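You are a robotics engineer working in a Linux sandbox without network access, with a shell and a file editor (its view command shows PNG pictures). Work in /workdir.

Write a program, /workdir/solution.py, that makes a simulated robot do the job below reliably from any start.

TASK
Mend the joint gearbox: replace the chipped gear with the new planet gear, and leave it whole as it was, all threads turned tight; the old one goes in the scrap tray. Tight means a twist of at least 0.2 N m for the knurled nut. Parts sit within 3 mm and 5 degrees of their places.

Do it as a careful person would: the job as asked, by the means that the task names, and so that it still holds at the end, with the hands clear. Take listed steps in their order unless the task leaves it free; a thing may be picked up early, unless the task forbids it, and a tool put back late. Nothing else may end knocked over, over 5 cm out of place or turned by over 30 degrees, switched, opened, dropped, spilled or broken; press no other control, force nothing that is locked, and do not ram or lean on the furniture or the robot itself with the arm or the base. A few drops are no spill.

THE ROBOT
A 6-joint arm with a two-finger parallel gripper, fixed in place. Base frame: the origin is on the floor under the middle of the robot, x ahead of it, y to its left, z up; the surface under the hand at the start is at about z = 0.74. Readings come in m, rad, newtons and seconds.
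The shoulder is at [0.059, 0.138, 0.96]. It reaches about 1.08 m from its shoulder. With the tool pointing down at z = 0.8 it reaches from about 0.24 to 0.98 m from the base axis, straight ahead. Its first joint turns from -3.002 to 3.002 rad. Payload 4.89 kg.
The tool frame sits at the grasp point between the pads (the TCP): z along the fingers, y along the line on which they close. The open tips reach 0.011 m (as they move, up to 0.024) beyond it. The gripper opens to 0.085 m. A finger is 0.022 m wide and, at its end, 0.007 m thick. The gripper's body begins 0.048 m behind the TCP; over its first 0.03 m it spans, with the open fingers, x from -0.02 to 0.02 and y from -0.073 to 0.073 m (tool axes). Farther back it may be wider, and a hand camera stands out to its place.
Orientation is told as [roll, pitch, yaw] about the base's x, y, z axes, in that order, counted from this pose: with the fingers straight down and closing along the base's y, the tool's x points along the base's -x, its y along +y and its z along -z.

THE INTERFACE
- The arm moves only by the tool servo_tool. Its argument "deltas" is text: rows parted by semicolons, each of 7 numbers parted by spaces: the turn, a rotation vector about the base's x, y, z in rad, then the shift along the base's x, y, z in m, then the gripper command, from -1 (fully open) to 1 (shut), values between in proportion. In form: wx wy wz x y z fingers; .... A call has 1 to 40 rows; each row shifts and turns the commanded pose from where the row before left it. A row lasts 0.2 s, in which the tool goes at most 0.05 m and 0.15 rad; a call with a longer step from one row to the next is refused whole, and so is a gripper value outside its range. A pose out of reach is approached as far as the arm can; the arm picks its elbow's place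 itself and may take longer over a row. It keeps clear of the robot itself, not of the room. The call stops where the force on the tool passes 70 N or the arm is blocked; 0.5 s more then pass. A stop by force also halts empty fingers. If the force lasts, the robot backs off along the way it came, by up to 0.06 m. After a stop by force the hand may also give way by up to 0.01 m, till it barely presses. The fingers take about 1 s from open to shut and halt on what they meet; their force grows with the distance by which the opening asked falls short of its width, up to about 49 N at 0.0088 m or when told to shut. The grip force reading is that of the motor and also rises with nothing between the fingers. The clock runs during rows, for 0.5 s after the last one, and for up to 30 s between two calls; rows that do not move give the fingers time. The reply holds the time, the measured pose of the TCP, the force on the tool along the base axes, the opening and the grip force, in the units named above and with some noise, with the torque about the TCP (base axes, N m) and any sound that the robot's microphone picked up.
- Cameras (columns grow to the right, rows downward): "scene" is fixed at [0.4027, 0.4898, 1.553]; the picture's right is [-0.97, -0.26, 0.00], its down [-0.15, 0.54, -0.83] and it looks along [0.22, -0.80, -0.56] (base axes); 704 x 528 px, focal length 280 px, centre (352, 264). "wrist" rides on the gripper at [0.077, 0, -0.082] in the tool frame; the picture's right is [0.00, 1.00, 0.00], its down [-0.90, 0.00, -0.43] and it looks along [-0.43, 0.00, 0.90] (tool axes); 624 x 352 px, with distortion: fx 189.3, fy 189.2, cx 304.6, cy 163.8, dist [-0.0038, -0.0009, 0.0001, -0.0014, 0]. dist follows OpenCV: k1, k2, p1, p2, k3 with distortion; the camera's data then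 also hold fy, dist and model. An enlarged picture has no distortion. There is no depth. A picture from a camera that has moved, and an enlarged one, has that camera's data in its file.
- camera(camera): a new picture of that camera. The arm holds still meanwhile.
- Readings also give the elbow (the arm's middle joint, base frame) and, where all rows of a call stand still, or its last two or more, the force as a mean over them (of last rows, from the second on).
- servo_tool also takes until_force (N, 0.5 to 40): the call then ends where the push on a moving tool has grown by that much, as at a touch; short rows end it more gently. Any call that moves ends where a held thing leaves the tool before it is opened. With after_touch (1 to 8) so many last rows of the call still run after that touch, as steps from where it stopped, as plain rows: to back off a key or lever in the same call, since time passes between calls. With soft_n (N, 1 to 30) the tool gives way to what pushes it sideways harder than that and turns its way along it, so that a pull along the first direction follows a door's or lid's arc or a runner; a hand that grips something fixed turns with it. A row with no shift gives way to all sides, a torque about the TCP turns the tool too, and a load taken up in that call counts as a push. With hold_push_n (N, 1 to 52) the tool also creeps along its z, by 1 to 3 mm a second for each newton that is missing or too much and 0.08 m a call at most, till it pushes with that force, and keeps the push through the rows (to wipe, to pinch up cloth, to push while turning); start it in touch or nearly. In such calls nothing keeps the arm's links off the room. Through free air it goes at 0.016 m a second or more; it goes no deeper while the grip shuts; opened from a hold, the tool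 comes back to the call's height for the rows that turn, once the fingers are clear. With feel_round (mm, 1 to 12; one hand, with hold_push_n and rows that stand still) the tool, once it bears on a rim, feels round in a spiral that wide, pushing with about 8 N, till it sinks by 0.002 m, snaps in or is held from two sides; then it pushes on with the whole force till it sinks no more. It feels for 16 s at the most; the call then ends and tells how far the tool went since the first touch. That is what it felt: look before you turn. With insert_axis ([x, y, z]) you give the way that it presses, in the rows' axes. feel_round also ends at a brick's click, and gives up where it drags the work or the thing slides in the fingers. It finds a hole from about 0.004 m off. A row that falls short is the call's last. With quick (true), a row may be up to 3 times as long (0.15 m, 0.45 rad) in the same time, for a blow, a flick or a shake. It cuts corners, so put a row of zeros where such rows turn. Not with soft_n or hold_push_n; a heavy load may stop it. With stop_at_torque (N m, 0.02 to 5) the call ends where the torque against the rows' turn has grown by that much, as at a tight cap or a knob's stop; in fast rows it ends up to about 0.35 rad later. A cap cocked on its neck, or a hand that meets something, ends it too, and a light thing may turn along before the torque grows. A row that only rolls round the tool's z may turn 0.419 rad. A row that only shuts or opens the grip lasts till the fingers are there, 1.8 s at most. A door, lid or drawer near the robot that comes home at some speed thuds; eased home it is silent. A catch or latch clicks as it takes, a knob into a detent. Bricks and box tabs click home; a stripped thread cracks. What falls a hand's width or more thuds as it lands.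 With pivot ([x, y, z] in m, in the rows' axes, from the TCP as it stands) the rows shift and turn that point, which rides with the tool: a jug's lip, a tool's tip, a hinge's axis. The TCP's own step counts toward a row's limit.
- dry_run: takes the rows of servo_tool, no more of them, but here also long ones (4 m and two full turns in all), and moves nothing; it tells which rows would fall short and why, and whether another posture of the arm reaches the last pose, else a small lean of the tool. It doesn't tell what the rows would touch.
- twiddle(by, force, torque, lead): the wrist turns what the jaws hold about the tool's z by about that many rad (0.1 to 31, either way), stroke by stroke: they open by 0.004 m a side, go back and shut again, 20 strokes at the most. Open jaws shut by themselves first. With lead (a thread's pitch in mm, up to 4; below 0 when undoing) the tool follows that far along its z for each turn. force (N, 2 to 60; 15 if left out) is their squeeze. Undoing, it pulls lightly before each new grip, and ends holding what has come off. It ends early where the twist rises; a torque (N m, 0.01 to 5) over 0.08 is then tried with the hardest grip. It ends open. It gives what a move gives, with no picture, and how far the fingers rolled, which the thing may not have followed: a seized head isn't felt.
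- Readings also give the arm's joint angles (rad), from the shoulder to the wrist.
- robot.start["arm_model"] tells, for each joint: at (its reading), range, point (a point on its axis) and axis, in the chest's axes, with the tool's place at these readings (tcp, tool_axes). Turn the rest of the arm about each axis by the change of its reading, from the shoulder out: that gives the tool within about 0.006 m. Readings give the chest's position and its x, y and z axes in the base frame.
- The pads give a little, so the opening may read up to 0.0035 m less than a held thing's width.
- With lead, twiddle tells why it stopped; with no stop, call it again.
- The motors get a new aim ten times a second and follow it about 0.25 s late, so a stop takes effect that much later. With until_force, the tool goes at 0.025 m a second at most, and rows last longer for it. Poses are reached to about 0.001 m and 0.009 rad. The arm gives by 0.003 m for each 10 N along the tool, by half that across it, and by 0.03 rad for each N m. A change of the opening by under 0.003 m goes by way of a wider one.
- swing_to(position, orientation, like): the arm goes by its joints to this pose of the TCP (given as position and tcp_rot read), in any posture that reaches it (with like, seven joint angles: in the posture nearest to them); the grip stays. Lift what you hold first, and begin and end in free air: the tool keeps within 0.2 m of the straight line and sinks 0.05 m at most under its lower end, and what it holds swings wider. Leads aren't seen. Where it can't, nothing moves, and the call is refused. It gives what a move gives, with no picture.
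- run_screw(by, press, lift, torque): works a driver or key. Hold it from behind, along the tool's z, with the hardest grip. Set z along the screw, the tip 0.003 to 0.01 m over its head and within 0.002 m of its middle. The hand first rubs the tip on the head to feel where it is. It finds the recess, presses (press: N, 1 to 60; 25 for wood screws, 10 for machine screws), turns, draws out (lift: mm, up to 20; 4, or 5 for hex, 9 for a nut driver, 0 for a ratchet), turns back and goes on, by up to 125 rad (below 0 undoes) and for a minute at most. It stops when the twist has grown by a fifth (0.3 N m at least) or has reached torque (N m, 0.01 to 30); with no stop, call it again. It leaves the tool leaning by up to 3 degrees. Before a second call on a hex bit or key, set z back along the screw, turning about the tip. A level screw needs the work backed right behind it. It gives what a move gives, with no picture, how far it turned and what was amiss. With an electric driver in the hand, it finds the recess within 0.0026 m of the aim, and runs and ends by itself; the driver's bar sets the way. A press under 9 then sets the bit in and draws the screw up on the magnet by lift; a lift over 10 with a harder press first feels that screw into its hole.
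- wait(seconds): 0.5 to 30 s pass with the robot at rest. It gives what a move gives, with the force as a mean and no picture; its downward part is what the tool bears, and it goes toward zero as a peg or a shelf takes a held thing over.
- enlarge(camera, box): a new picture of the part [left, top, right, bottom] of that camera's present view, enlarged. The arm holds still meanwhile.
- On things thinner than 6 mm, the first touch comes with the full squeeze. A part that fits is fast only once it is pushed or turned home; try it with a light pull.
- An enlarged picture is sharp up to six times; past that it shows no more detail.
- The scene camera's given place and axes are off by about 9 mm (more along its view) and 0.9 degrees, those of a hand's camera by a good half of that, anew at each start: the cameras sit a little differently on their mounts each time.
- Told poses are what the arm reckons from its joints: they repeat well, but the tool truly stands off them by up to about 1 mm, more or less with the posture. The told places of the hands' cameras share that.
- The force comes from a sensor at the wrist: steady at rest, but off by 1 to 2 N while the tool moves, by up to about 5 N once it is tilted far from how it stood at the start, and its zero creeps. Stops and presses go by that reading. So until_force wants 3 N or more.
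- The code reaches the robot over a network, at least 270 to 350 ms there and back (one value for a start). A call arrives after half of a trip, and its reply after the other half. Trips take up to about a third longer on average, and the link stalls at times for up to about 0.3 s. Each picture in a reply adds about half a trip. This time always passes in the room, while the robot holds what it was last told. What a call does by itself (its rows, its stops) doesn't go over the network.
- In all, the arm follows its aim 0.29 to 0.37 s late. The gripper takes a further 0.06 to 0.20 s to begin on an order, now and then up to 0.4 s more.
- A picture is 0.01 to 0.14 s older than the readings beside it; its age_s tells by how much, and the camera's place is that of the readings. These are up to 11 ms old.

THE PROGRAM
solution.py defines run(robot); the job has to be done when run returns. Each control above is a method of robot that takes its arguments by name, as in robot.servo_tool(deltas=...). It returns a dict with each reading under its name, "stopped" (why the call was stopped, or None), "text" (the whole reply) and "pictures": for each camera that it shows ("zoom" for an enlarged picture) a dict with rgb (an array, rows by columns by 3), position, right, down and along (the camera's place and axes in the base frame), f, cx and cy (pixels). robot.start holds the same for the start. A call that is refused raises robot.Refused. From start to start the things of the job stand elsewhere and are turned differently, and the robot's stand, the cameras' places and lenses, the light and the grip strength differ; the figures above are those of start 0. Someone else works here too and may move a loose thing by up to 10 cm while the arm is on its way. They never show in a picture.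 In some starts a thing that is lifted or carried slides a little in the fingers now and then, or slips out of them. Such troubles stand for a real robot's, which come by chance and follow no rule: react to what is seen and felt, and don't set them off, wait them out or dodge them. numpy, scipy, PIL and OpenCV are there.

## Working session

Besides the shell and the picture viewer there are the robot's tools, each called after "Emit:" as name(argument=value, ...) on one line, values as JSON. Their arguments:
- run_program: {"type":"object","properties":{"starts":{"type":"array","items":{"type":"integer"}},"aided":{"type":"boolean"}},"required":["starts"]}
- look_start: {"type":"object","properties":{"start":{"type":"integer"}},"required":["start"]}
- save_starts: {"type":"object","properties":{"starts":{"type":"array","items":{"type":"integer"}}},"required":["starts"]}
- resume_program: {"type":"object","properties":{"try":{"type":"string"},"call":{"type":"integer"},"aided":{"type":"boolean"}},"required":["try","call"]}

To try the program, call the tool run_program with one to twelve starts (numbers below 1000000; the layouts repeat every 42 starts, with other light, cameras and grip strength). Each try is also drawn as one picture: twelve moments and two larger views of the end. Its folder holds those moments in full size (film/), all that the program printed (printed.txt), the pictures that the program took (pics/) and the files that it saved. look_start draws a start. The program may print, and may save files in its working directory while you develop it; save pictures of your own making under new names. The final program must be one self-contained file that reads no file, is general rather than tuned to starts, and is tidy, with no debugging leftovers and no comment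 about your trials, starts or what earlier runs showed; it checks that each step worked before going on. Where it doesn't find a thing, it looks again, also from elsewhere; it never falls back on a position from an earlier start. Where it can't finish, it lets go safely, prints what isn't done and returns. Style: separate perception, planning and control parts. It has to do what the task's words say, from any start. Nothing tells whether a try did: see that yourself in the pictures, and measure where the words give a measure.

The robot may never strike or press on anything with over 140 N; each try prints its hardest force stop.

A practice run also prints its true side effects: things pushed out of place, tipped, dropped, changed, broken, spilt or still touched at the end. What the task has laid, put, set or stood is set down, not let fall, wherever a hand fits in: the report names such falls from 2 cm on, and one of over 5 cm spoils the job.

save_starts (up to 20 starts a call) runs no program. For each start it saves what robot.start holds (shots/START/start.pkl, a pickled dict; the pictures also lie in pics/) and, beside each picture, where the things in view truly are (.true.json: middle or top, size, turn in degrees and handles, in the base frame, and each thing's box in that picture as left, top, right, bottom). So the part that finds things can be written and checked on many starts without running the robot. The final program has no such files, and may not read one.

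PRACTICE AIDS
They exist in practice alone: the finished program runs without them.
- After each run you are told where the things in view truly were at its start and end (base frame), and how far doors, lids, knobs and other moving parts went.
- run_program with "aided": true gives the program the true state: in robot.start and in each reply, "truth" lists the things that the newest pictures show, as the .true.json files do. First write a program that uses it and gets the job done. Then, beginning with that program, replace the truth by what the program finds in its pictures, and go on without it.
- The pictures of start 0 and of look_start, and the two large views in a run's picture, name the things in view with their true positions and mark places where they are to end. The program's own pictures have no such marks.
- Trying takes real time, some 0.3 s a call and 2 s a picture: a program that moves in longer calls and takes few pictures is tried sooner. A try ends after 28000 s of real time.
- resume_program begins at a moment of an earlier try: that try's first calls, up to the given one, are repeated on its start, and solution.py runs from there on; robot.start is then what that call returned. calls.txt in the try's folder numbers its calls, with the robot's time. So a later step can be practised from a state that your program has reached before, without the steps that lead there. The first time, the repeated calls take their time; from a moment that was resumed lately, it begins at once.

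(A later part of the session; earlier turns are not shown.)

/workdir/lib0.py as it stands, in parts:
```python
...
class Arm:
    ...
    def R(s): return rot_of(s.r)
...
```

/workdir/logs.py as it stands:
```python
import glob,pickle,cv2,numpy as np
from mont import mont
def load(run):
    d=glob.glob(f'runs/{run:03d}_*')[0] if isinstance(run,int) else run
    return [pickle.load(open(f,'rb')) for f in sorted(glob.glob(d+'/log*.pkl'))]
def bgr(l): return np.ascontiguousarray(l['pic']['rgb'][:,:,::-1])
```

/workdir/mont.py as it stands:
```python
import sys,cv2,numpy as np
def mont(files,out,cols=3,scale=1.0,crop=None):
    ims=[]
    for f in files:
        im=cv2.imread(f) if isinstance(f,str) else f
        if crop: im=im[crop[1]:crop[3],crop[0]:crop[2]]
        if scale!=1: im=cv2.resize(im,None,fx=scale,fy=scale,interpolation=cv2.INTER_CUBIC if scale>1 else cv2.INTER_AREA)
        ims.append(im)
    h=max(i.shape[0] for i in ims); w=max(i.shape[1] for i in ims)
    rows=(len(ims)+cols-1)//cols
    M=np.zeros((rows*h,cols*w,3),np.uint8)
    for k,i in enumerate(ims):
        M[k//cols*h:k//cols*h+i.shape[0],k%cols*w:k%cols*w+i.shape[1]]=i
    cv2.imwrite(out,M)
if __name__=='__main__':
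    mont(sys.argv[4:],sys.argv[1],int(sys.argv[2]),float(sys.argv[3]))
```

View /workdir/v/a.png

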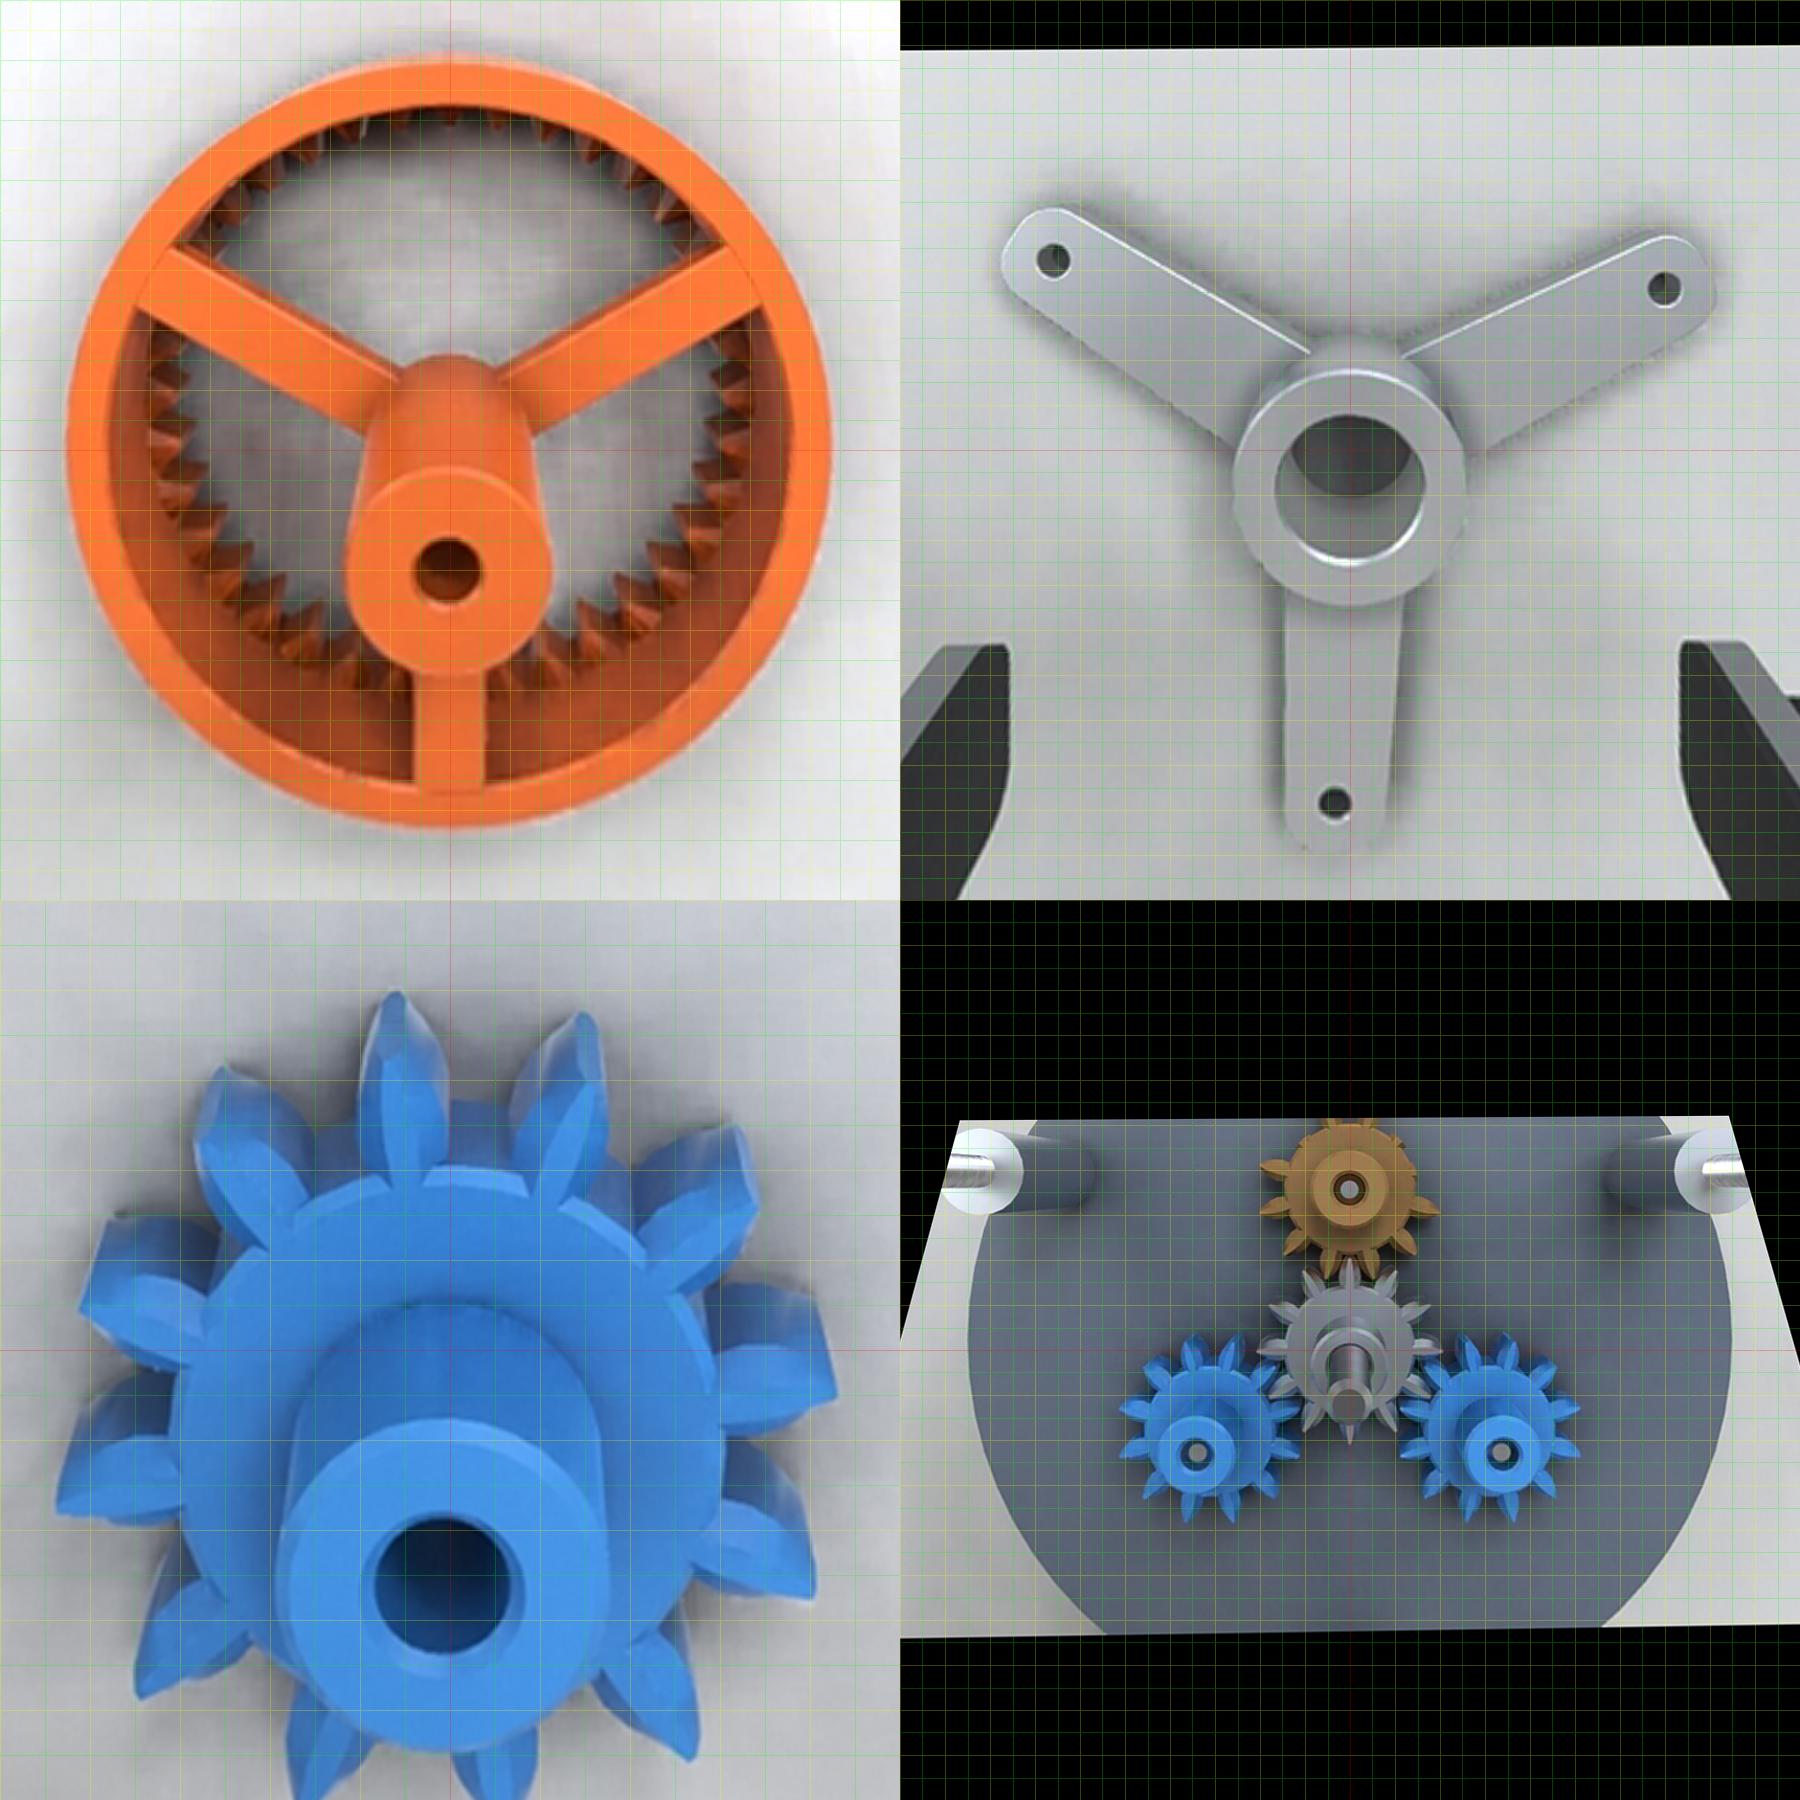

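```bash
mkdir -p /workdir/src; cd /workdir; cat > src/a_geom.py <<'E'
"""Mends the joint gearbox: swaps its chipped planet gear for the new one and closes it again.

The file has five parts: geometry, perception, planning, control, and the job that uses them.
Lengths are in metres and angles in radians, in the robot's base frame unless said otherwise.
"""
from dataclasses import dataclass, field

import cv2
import numpy as np
from scipy.ndimage import map_coordinates
from scipy.optimize import least_squares
from scipy.spatial.transform import Rotation

# ======================================================================================
# Geometry: poses, and the shapes of the parts and of the hand
# ======================================================================================

MM = 0.001
UP = np.array([0.0, 0.0, 1.0])
THIRD = 2 * np.pi / 3
TOOL_DOWN = np.diag([-1.0, 1.0, -1.0])


def turn(vector):
    return Rotation.from_rotvec(vector).as_matrix()


def turn_between(start, end):
    """The rotation vector that takes one set of axes to another."""
    return Rotation.from_matrix(end @ start.T).as_rotvec()


def wrap(angle, period=2 * np.pi):
    return (angle + period / 2) % period - period / 2


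def heading(angle):
    return np.array([np.cos(angle), np.sin(angle), 0.0])


def bearing(vector):
    return np.arctan2(vector[1], vector[0])


def flat_distance(a, b):
    return np.hypot(a[0] - b[0], a[1] - b[1])


def at_height(point, z):
    return np.array([point[0], point[1], z])


@dataclass
class Pose:
    """A place and a set of axes. A part's place is the middle of its underside."""
    p: np.ndarray
    R: np.ndarray

    @staticmethod
    def upright(p, yaw=0.0):
        return Pose(np.array(p, float), turn(UP * yaw))

    @staticmethod
    def tool(p, yaw=0.0, pitch=0.0):
        return Pose(np.array(p, float), turn(UP * yaw) @ turn([0, pitch, 0]) @ TOOL_DOWN)

    def __matmul__(self, other):
        return Pose(self.p + self.R @ other.p, self.R @ other.R)

    def inverse(self):
        return Pose(-self.R.T @ self.p, self.R.T)

    def apply(self, points):
        return np.asarray(points) @ self.R.T + self.p

    def shifted(self, shift):
        return Pose(self.p + shift, self.R)

    @property
    def yaw(self):
        return np.arctan2(self.R[1, 0] - self.R[0, 1], self.R[0, 0] + self.R[1, 1])

    @property
    def tool_yaw(self):
        return np.arctan2(-self.R[0, 1], self.R[1, 1])

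    @property
    def tilt(self):
        return np.arccos(np.clip(self.R[2, 2], -1, 1))


def circle(radius, z, count=48, centre=(0, 0)):
    angles = np.arange(count) * 2 * np.pi / count
    return np.c_[centre[0] + radius * np.cos(angles), centre[1] + radius * np.sin(angles),
                 np.full(count, z)] * MM


def lathe(*profile, count=48):
    """The corners of a round solid, from (radius, height) pairs in mm."""
    return np.vstack([circle(radius, z, count) for radius, z in profile])


def mirrored(*corners):
    """Corners given in mm, with their mirror images across the x-z plane."""
    corners = np.array(corners, float) * MM
    return np.vstack([corners, corners * [1, -1, 1]])


def around(points, count):
    return [points @ turn(UP * 2 * np.pi * k / count).T for k in range(count)]


@dataclass
class Mark:
    """A line on a part's top face. Its channel is higher on its left (sign 1), lower (-1) or either (0)."""
    points: np.ndarray
    channel: str
    sign: int


def hole(radius, z, channel, sign, centre=(0, 0)):
    points = circle(radius, z, 40, centre)
    return Mark(np.vstack([points, points[:1]]), channel, sign)


@dataclass
class Shape:
    """A part: convex solids whose outline shows in a channel, marks on top, and how it is gripped."""
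    name: str
    solids: list
    channel: str
    sign: int
    marks: list = field(default_factory=list)
    period: float = 0.0         # the turn after which it looks the same; 0 if it is round
    radius: float = 0.0
    height: float = 0.0
    grip_width: float = 0.0
    grip_height: float = 0.0    # of the finger tips over its underside
    zoom: float = 1.0


def gear_shape(name, channel):
    tooth = mirrored((14, 1.8, 0), (16.5, 2.3, 0), (18, 2.1, 0), (19.6, 1.3, 0), (20.9, 0.35, 0),
                     (14, 1.8, 7.5), (16.5, 2.3, 7.5), (18, 2.1, 7.5), (19.6, 1.3, 7.5), (20.9, 0.35, 7.5),
                     (14, 0.8, 10), (19, 0.5, 10))
    solids = [lathe((14.2, 0), (14.2, 9.3), (13.5, 10)), lathe((8, 10), (8, 22), (7, 23)), *around(tooth, 12)]
    return Shape(name, solids, channel, 1, [hole(3.3, 22.2, 'light', -1)], period=np.pi / 6,
                 radius=0.021, height=0.023, grip_width=0.0155, grip_height=0.012, zoom=5.0)


def ring_shape():
    bore = hole(4.3, 65, 'light', -1)
    flanks = [Mark(line, 'orange', 1) for side in ([[22, -6, 32], [48, -6, 32]], [[48, 6, 32], [22, 6, 32]])
              for line in around(np.array(side) * MM, 3)]
    return Shape('ring gear', [lathe((64, 0), (64, 31.5), count=72)], 'orange', 1, [bore, *flanks], period=THIRD,
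                 radius=0.065, height=0.066, grip_width=0.028, grip_height=0.038, zoom=1.6)


def cover_shape():
    plan = [(15, 14), (82, 11), (85.2, 10.3), (87.8, 8.5), (89.5, 5.8), (90, 3)]
    arm = mirrored(*[(x, y, z) for x, y in plan for z in (0, 7.7)])
    marks = [hole(3.6, 8, 'light', 0, 79 * heading(k * THIRD)) for k in range(3)]
    marks += [hole(14.8, 22.6, 'light', 0), hole(23.6, 22.6, 'light', 0)]
    return Shape('bearing cover', [lathe((24, 0), (24, 22.2)), *around(arm, 3)], 'light', 0, marks, period=THIRD,
                 radius=0.091, height=0.023, grip_width=0.048, grip_height=0.011, zoom=1.5)


NEW_GEAR = gear_shape('planet gear', 'blue')
OLD_GEAR = gear_shape('chipped gear', 'orange')
RING = ring_shape()
COVER = cover_shape()
NUT = Shape('knurled nut', [lathe((12.7, 4), (12.7, 16)), lathe((8, 0), (8, 4))], 'light', -1,
            [hole(3.3, 16, 'light', -1)], radius=0.013, height=0.016, grip_width=0.0255, grip_height=0.003, zoom=5.0)
RING_HUB = Shape('ring hub', [lathe((14, 57), (14, 65), (13, 66))], 'orange', 1, [hole(4.3, 65, 'light', -1)],
                 radius=0.014, height=0.066, zoom=4.0)


def tip_reach(opening):
    """How far the finger tips stand out beyond the TCP."""
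    return np.interp(opening, [0, 0.015, 0.026, 0.04, 0.06, 0.085], [0.0237, 0.024, 0.0238, 0.0226, 0.0191, 0.0106])


def finger_solids(opening):
    """The fingers and the palm as convex solids in the tool's frame."""
    y, z = opening / 2 / MM, tip_reach(opening) / MM
    pad = [(x, y + dy, z + dz) for x in (-11.5, 11.5) for dy in (0, 8) for dz in (0.5, -39)]
    back = [(x, y + dy, z + dz) for x in (-8, 8) for dy, dz in ((7, -5), (12, -8), (17, -30), (7, -30))]
    link = [(x, yy, zz) for x in (-15, 15) for yy, zz in ((y, z - 38), (y + 18, z - 28), (y + 42, z - 55), (5, -60), (55, -70))]
    solids = [np.array(s) * MM * [1, side, 1] for s in (pad, back, link) for side in (1, -1)]
    return solids + [mirrored(*[(x, 38, zz) for x in (-28, 28) for zz in (-50, -70)])]
E
cat > src/b_fit.py <<'E'


# ======================================================================================
# Perception: pictures in, poses out
# ======================================================================================

class View:
    """A picture with its camera, corrected for the way the camera really sits on its mount."""

    def __init__(self, picture, mount_error=np.zeros(6), tool=None, opening=0.0):
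        self.picture, self.tool, self.opening = picture, tool, opening
        self.rgb = np.asarray(picture['rgb'], np.float32)
        self.size = np.array(self.rgb.shape[1::-1])
        self.f = picture['f']
        self.centre = np.array([picture['cx'], picture['cy']]) - 0.5
        self.camera = self.camera_for(mount_error)
        self._channels = {}
        self._hand_mask = None

    def camera_for(self, mount_error):
        axes = np.stack([self.picture[key] for key in ('right', 'down', 'along')], 1)
        return Pose(np.array(self.picture['position']), axes) @ Pose(mount_error[:3], turn(mount_error[3:]))

    def project(self, points, camera=None):
        camera = camera or self.camera
        local = (points - camera.p) @ camera.R
        return self.centre + self.f * local[..., :2] / np.maximum(local[..., 2:], 0.005)

    def cast(self, pixels, z):
        """Where the pixels' rays meet the level z."""
        flat = (np.asarray(pixels, float) - self.centre) / self.f
        rays = np.concatenate([flat, np.ones_like(flat[..., :1])], -1) @ self.camera.R.T
        return self.camera.p + rays * (z - self.camera.p[2]) / np.minimum(rays[..., 2:], -0.02)

    def pixels_per_metre(self, point):
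        return self.f / max((point - self.camera.p) @ self.camera.R[:, 2], 0.02)

    def contains(self, pixels, margin=2):
        return np.all((pixels > margin) & (pixels < self.size - 1 - margin), -1)

    def draw(self, solids, mask=None):
        """Fills in the outlines of convex solids."""
        mask = np.zeros(self.size[::-1], np.uint8) if mask is None else mask
        for solid in solids:
            corners = np.round(np.clip(self.project(solid), -2e4, 2e4) * 16).astype(np.int32)
            cv2.fillConvexPoly(mask, cv2.convexHull(corners), 1, shift=4)
        return mask

    @property
    def hand_mask(self):
        if self._hand_mask is None:
            solids = [] if self.tool is None else [self.tool.apply(s) for s in finger_solids(self.opening)]
            self._hand_mask = cv2.dilate(self.draw(solids), np.ones((7, 7), np.uint8))
        return self._hand_mask

    def channel(self, name, blur=0.8):
        """One of 'light', 'orange' and 'blue', scaled so that a clear edge is a step of 0.2 or more."""
        if (name, blur) not in self._channels:
            red, green, blue = cv2.split(cv2.GaussianBlur(self.rgb, (0, 0), blur))
            total = red + green + blue
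            if name == 'light':
                image = np.log(total + 0.25 * np.percentile(total[::4, ::4], 90))
            else:
                image = (red - blue) / (total + 40) * (1.5 if name == 'orange' else -1.5)
            self._channels[name, blur] = image
        return self._channels[name, blur]

    def sample(self, image, pixels):
        return map_coordinates(image, [pixels[..., 1], pixels[..., 0]], order=1, mode='nearest')

    def covered(self, mask, pixels):
        index = np.clip(np.round(pixels).astype(int), 0, self.size - 1)
        return mask[index[..., 1], index[..., 0]] > 0


@dataclass
class Edges:
    """Points along a part's visible edges, in its own frame, with their normals in one picture."""
    points: np.ndarray
    normals: np.ndarray
    channels: np.ndarray
    signs: np.ndarray


def spaced_along(view, pose, line, spacing):
    """Evenly spaced points on a line of a part, their pixels, and the normals to its right in the picture."""
    pixels = view.project(pose.apply(line))
    steps = np.diff(pixels, axis=0)
    lengths = np.linalg.norm(steps, axis=1) + 1e-9
    ends = np.cumsum(lengths)
    along = np.arange(spacing / 2, min(ends[-1], 1e4), spacing)
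    index = np.searchsorted(ends, along)
    share = (1 - (ends[index] - along) / lengths[index])[:, None]
    points = line[index] * (1 - share) + line[index + 1] * share
    normals = steps[index][:, ::-1] * [-1, 1] / lengths[index, None]
    return points, view.project(pose.apply(points)), normals


def visible_edges(view, shape, pose, hidden_by=(), spacing=4.0):
    """The part's outline and marks, less what the hand or the given solids may hide."""
    own = view.draw([pose.apply(solid) for solid in shape.solids])
    hidden = view.draw(hidden_by, view.hand_mask.copy())
    found = []

    def keep(points, pixels, normals, shown, channel, sign):
        shown = shown & view.contains(pixels) & ~view.covered(hidden, pixels)
        count = shown.sum()
        found.append((points[shown], normals[shown], np.full(count, channel, object), np.full(count, sign)))

    for solid in shape.solids:
        corners = view.project(pose.apply(solid)).astype(np.float32)
        hull = cv2.convexHull(corners, clockwise=True, returnPoints=False)[:, 0]
        points, pixels, normals = spaced_along(view, pose, solid[np.r_[hull, hull[0]]], spacing)
        keep(points, pixels, normals, ~view.covered(own, pixels + 2.5 * normals), shape.channel, shape.sign)
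    for mark in shape.marks:
        towards_camera = view.camera.p - pose.apply(mark.points[0])
        if towards_camera @ pose.R[:, 2] > 0.3 * np.linalg.norm(towards_camera):
            points, pixels, normals = spaced_along(view, pose, mark.points, spacing)
            keep(points, pixels, normals, np.ones(len(points), bool), mark.channel, mark.sign)
    return Edges(*[np.concatenate(column) for column in zip(*found)])


def contrast(view, edges, pixels, gap, blur):
    """The step across each edge, positive where it is as the part's model has it."""
    steps = np.zeros(pixels.shape[:-1])
    for name in set(edges.channels):
        chosen = edges.channels == name
        image, here, offset = view.channel(name, blur), pixels[..., chosen, :], gap * edges.normals[chosen]
        steps[..., chosen] = view.sample(image, here - offset) - view.sample(image, here + offset)
    return np.where(edges.signs == 0, np.abs(steps), steps * edges.signs)


def search_pose(view, shape, seeds, reach, hidden_by=(), axes=np.eye(3)[:2]):
    """The best of the seed poses, each slid by up to `reach` along two axes."""
    best, best_score = seeds[0], -np.inf
    step = max(3.0 / view.pixels_per_metre(seeds[0].p), reach / 14)
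    gap = step * view.pixels_per_metre(seeds[0].p)
    line = np.arange(-round(reach / step), round(reach / step) + 1) * step
    shifts = np.stack(np.meshgrid(line, line), -1).reshape(-1, 2) @ axes
    for seed in seeds:
        edges = visible_edges(view, shape, seed, hidden_by, spacing=8.0)
        if len(edges.points) < 12:
            continue
        pixels = view.project(seed.apply(edges.points) + shifts[:, None])
        steps = contrast(view, edges, pixels, gap, round(gap / 2)) * ~view.covered(view.hand_mask, pixels)
        scores = np.clip(steps, -0.1, 0.25).mean(1)
        if scores.max() > best_score:
            best, best_score = seed.shifted(shifts[scores.argmax()]), scores.max()
    return best


@dataclass
class Fit:
    pose: Pose
    support: float      # the share of the part's expected edges that the picture shows


def nearest_edges(view, edges, pose, window):
    """For each edge point: the pixel of the picture's edge next to it, and that edge's step."""
    pixels = view.project(pose.apply(edges.points))
    offsets = np.arange(-window, window + 0.25, 0.5)
    steps = contrast(view, edges, pixels + offsets[:, None, None] * edges.normals, 1.0, 0.8)
    best = np.clip(np.argmax(steps * np.exp(-0.5 * (offsets / window) ** 2)[:, None], 0), 1, len(offsets) - 2)
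    before, peak, after = (steps[best + k, np.arange(len(best))] for k in (-1, 0, 1))
    between = np.clip(0.5 * (after - before) / np.maximum(2 * peak - before - after, 1e-4), -1, 1)
    return pixels + (offsets[best] + 0.5 * between)[:, None] * edges.normals, peak


def refine_pose(view, shape, pose, leeway, hidden_by=(), frame=np.eye(3)):
    """Pulls a pose onto the picture's edges.

    `leeway` tells how far it may be off along and about the axes of `frame`; 0 holds it fast.
    """
    start, leeway = pose, np.asarray(leeway, float)
    middle = UP * shape.height / 2
    free = np.flatnonzero(leeway)

    def posed(values):
        change = np.zeros(6)
        change[free] = values * leeway[free]
        axes = turn(frame @ change[3:]) @ start.R
        return Pose(start.apply(middle) + frame @ change[:3] - axes @ middle, axes)

    values = np.zeros(len(free))
    for window in (9, 7, 5, 4, 3, 3):
        edges = visible_edges(view, shape, pose, hidden_by)
        if len(edges.points) < 20:
            return Fit(pose, 0.0)
        targets, steps = nearest_edges(view, edges, pose, window)

        def misses(trial):
            return np.sum((view.project(posed(trial).apply(edges.points)) - targets) * edges.normals, 1)

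        for _ in range(3):
            miss = misses(values)
            slopes = np.stack([(misses(values + 1e-3 * unit) - miss) / 1e-3 for unit in np.eye(len(free))], 1)
            weights = 0.1 * np.clip(steps / 0.08, 0, 1) / (1 + (miss / (0.35 * window)) ** 2) ** 2
            values = values - np.linalg.solve(slopes.T * weights @ slopes + np.eye(len(free)),
                                              slopes.T * weights @ miss + values)
        pose = posed(values)
    tolerance = max(1.5, 0.4 * MM * view.pixels_per_metre(pose.p))
    return Fit(pose, float(np.mean((np.abs(misses(values)) < tolerance) & (steps > 0.025))))
E
cat > dev.py <<'E'
import glob,pickle,sys,time
src=''.join(open(f).read() for f in sorted(glob.glob('/workdir/src/[a-z]_*.py')))
exec(compile(src,'all','exec'))
from logs import load,bgr
from mont import mont
np.set_printoptions(precision=2,suppress=True,linewidth=200)
c18=np.load('/workdir/c18.npy')[:6]
def view_of(l,c=c18):
    r=l['r']
    return View(l['pic'],c,Pose(np.array(r['position']),Rotation.from_euler('xyz',r['tcp_rot']).as_matrix()@TOOL_DOWN),r['opening'])
def overlay(v,shape,pose,hidden=(),s=1.5,im=None,hand=True):
    if im is None:
        im=cv2.resize(np.ascontiguousarray(v.rgb[:,:,::-1]).astype(np.uint8),None,fx=s,fy=s,interpolation=cv2.INTER_CUBIC)
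        if hand:
            cs,_=cv2.findContours(cv2.resize(v.hand_mask,None,fx=s,fy=s),cv2.RETR_LIST,cv2.CHAIN_APPROX_NONE)
            cv2.drawContours(im,cs,-1,(255,0,255))
    if pose is not None:
        e=visible_edges(v,shape,pose,hidden)
        for p in v.project(pose.apply(e.points)): cv2.circle(im,tuple(np.round(((p+.5)*s-.5)*16).astype(int)),12,(0,255,0),-1,cv2.LINE_AA,4)
    return im
def ps(p): return '%s yaw %.1f tilt %s'%(p.p*1000,np.degrees(p.yaw),np.degrees(p.R[:2,2]))
E
cat > t1.py <<'E'
from dev import *
A=load(7);B=load(8)
C=np.array([0.6402,0.2774,0])
cases=[(A[39],RING,[0.6703,0.5173,0.74],0),(A[38],RING,[0.6703,0.5173,0.748],0),(A[36],RING,C+UP*0.798,0),(B[12],RING,C+UP*0.837,0),
(A[35],COVER,[0.49,0.5463,0.74],-3),(A[34],COVER,[0.49,0.5463,0.748],0),(A[32],COVER,C+UP*0.832,0),(A[33],COVER,C+UP*0.832,0),
(B[7],NEW_GEAR,[0.404,0.18,0.74],98),(B[8],NEW_GEAR,[0.404,0.18,0.74],98),(B[9],NEW_GEAR,[0.604,0.276,0.827],106),(B[0],OLD_GEAR,[0.604,0.276,0.798],-75),
(A[14],NUT,[0.6,0.209,0.84],0),(A[18],NUT,[0.479,0.257,0.749],0),(A[19],NUT,[0.479,0.257,0.74],0),(B[16],NUT,[0.6,0.209,0.858],0)]
ims=[]
for l,sh,p,y in cases:
    v=view_of(l); t=time.time()
    s=search_pose(v,sh,[Pose.upright(p,np.radians(y))],0.005)
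    f=refine_pose(v,sh,s,[.005,.005,0,0,0,.1*bool(sh.period)])
    g=refine_pose(v,sh,f.pose,[.005,.005,.005,.1,.1,.1*bool(sh.period)])
    print(l['tag'],ps(f.pose),'%.2f'%f.support,'|',ps(g.pose),'%.2f'%g.support,'%.2fs'%(time.time()-t))
    ims.append(overlay(v,sh,f.pose))
mont(ims[:8],'v/a.png',2); mont(ims[8:],'v/b.png',2)
E
python3 t1.py
```

```text
ring_table [669.89 517.04 740.  ] yaw 0.2 tilt [0. 0.] 0.80 | [670.08 517.01 739.35] yaw 0.2 tilt [-0.16  0.12] 0.77 0.06s
ring_held [669.64 517.26 748.  ] yaw -1.3 tilt [0. 0.] 0.73 | [669.63 517.19 747.05] yaw -0.6 tilt [-0.05  0.12] 0.73 0.04s
top [639.39 277.01 798.  ] yaw -0.0 tilt [0. 0.] 0.67 | [638.61 277.09 799.41] yaw 0.1 tilt [0.13 0.04] 0.83 0.04s
ring_held [639.52 277.42 837.  ] yaw 1.5 tilt [0. 0.] 0.72 | [639.57 277.3  835.97] yaw 0.1 tilt [-0.25  0.13] 0.74 0.04s
cover_table [490.16 546.49 740.  ] yaw -2.6 tilt [0. 0.] 0.70 | [490.68 546.37 739.23] yaw -2.5 tilt [-0.28 -0.36] 0.70 0.04s
cover_held [487.61 546.58 748.  ] yaw -2.4 tilt [0. 0.] 0.42 | [490.39 546.24 742.86] yaw -2.6 tilt [-0.25 -0.01] 0.82 0.04s
top [640.06 277.53 832.  ] yaw 0.1 tilt [0. 0.] 0.82 | [640.2  277.38 833.03] yaw 0.0 tilt [-2.31  0.1 ] 0.80 0.04s
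cover_seated [639.76 276.6  832.  ] yaw 0.1 tilt [0. 0.] 0.72 | [640.25 276.62 831.73] yaw 0.1 tilt [-0.91  0.04] 0.79 0.04s
new_table [404.93 179.94 740.  ] yaw 98.6 tilt [0. 0.] 0.87 | [405.61 179.94 738.7 ] yaw 98.5 tilt [-1.21  0.12] 0.94 0.07s
new_gripped [404.8  179.46 740.  ] yaw 99.0 tilt [0. 0.] 0.69 | [405.92 179.16 738.39] yaw 98.7 tilt [-1.75  0.45] 0.90 0.06s
new_held [604.4  275.64 827.  ] yaw 106.1 tilt [0. 0.] 0.75 | [605.32 275.52 825.84] yaw 105.9 tilt [-2.28  0.37] 0.90 0.06s
old_hover [604.39 277.28 798.  ] yaw -74.9 tilt [0. 0.] 0.66 | [604.56 277.27 797.83] yaw -74.9 tilt [-1.83  0.1 ] 0.74 0.05s
nut_hover [599.44 208.93 840.  ] yaw 0.0 tilt [0. 0.] 0.57 | [599.9  209.11 838.94] yaw 0.0 tilt [ 3.21 -0.86] 0.73 0.03s
nut_held [478.21 256.45 749.  ] yaw 0.0 tilt [0. 0.] 0.44 | [481.47 256.32 744.91] yaw 0.0 tilt [0.52 0.21] 0.69 0.03s
nut_table [477.45 256.54 740.  ] yaw 0.0 tilt [0. 0.] 0.59 | [478.79 256.28 737.43] yaw 0.0 tilt [2.71 0.51] 0.78 0.02s
nut_held [600.34 209.6  858.  ] yaw 0.0 tilt [0. 0.] 0.44 | [601.01 210.49 857.08] yaw 0.0 tilt [ 0.4  -3.04] 0.54 0.03s
```

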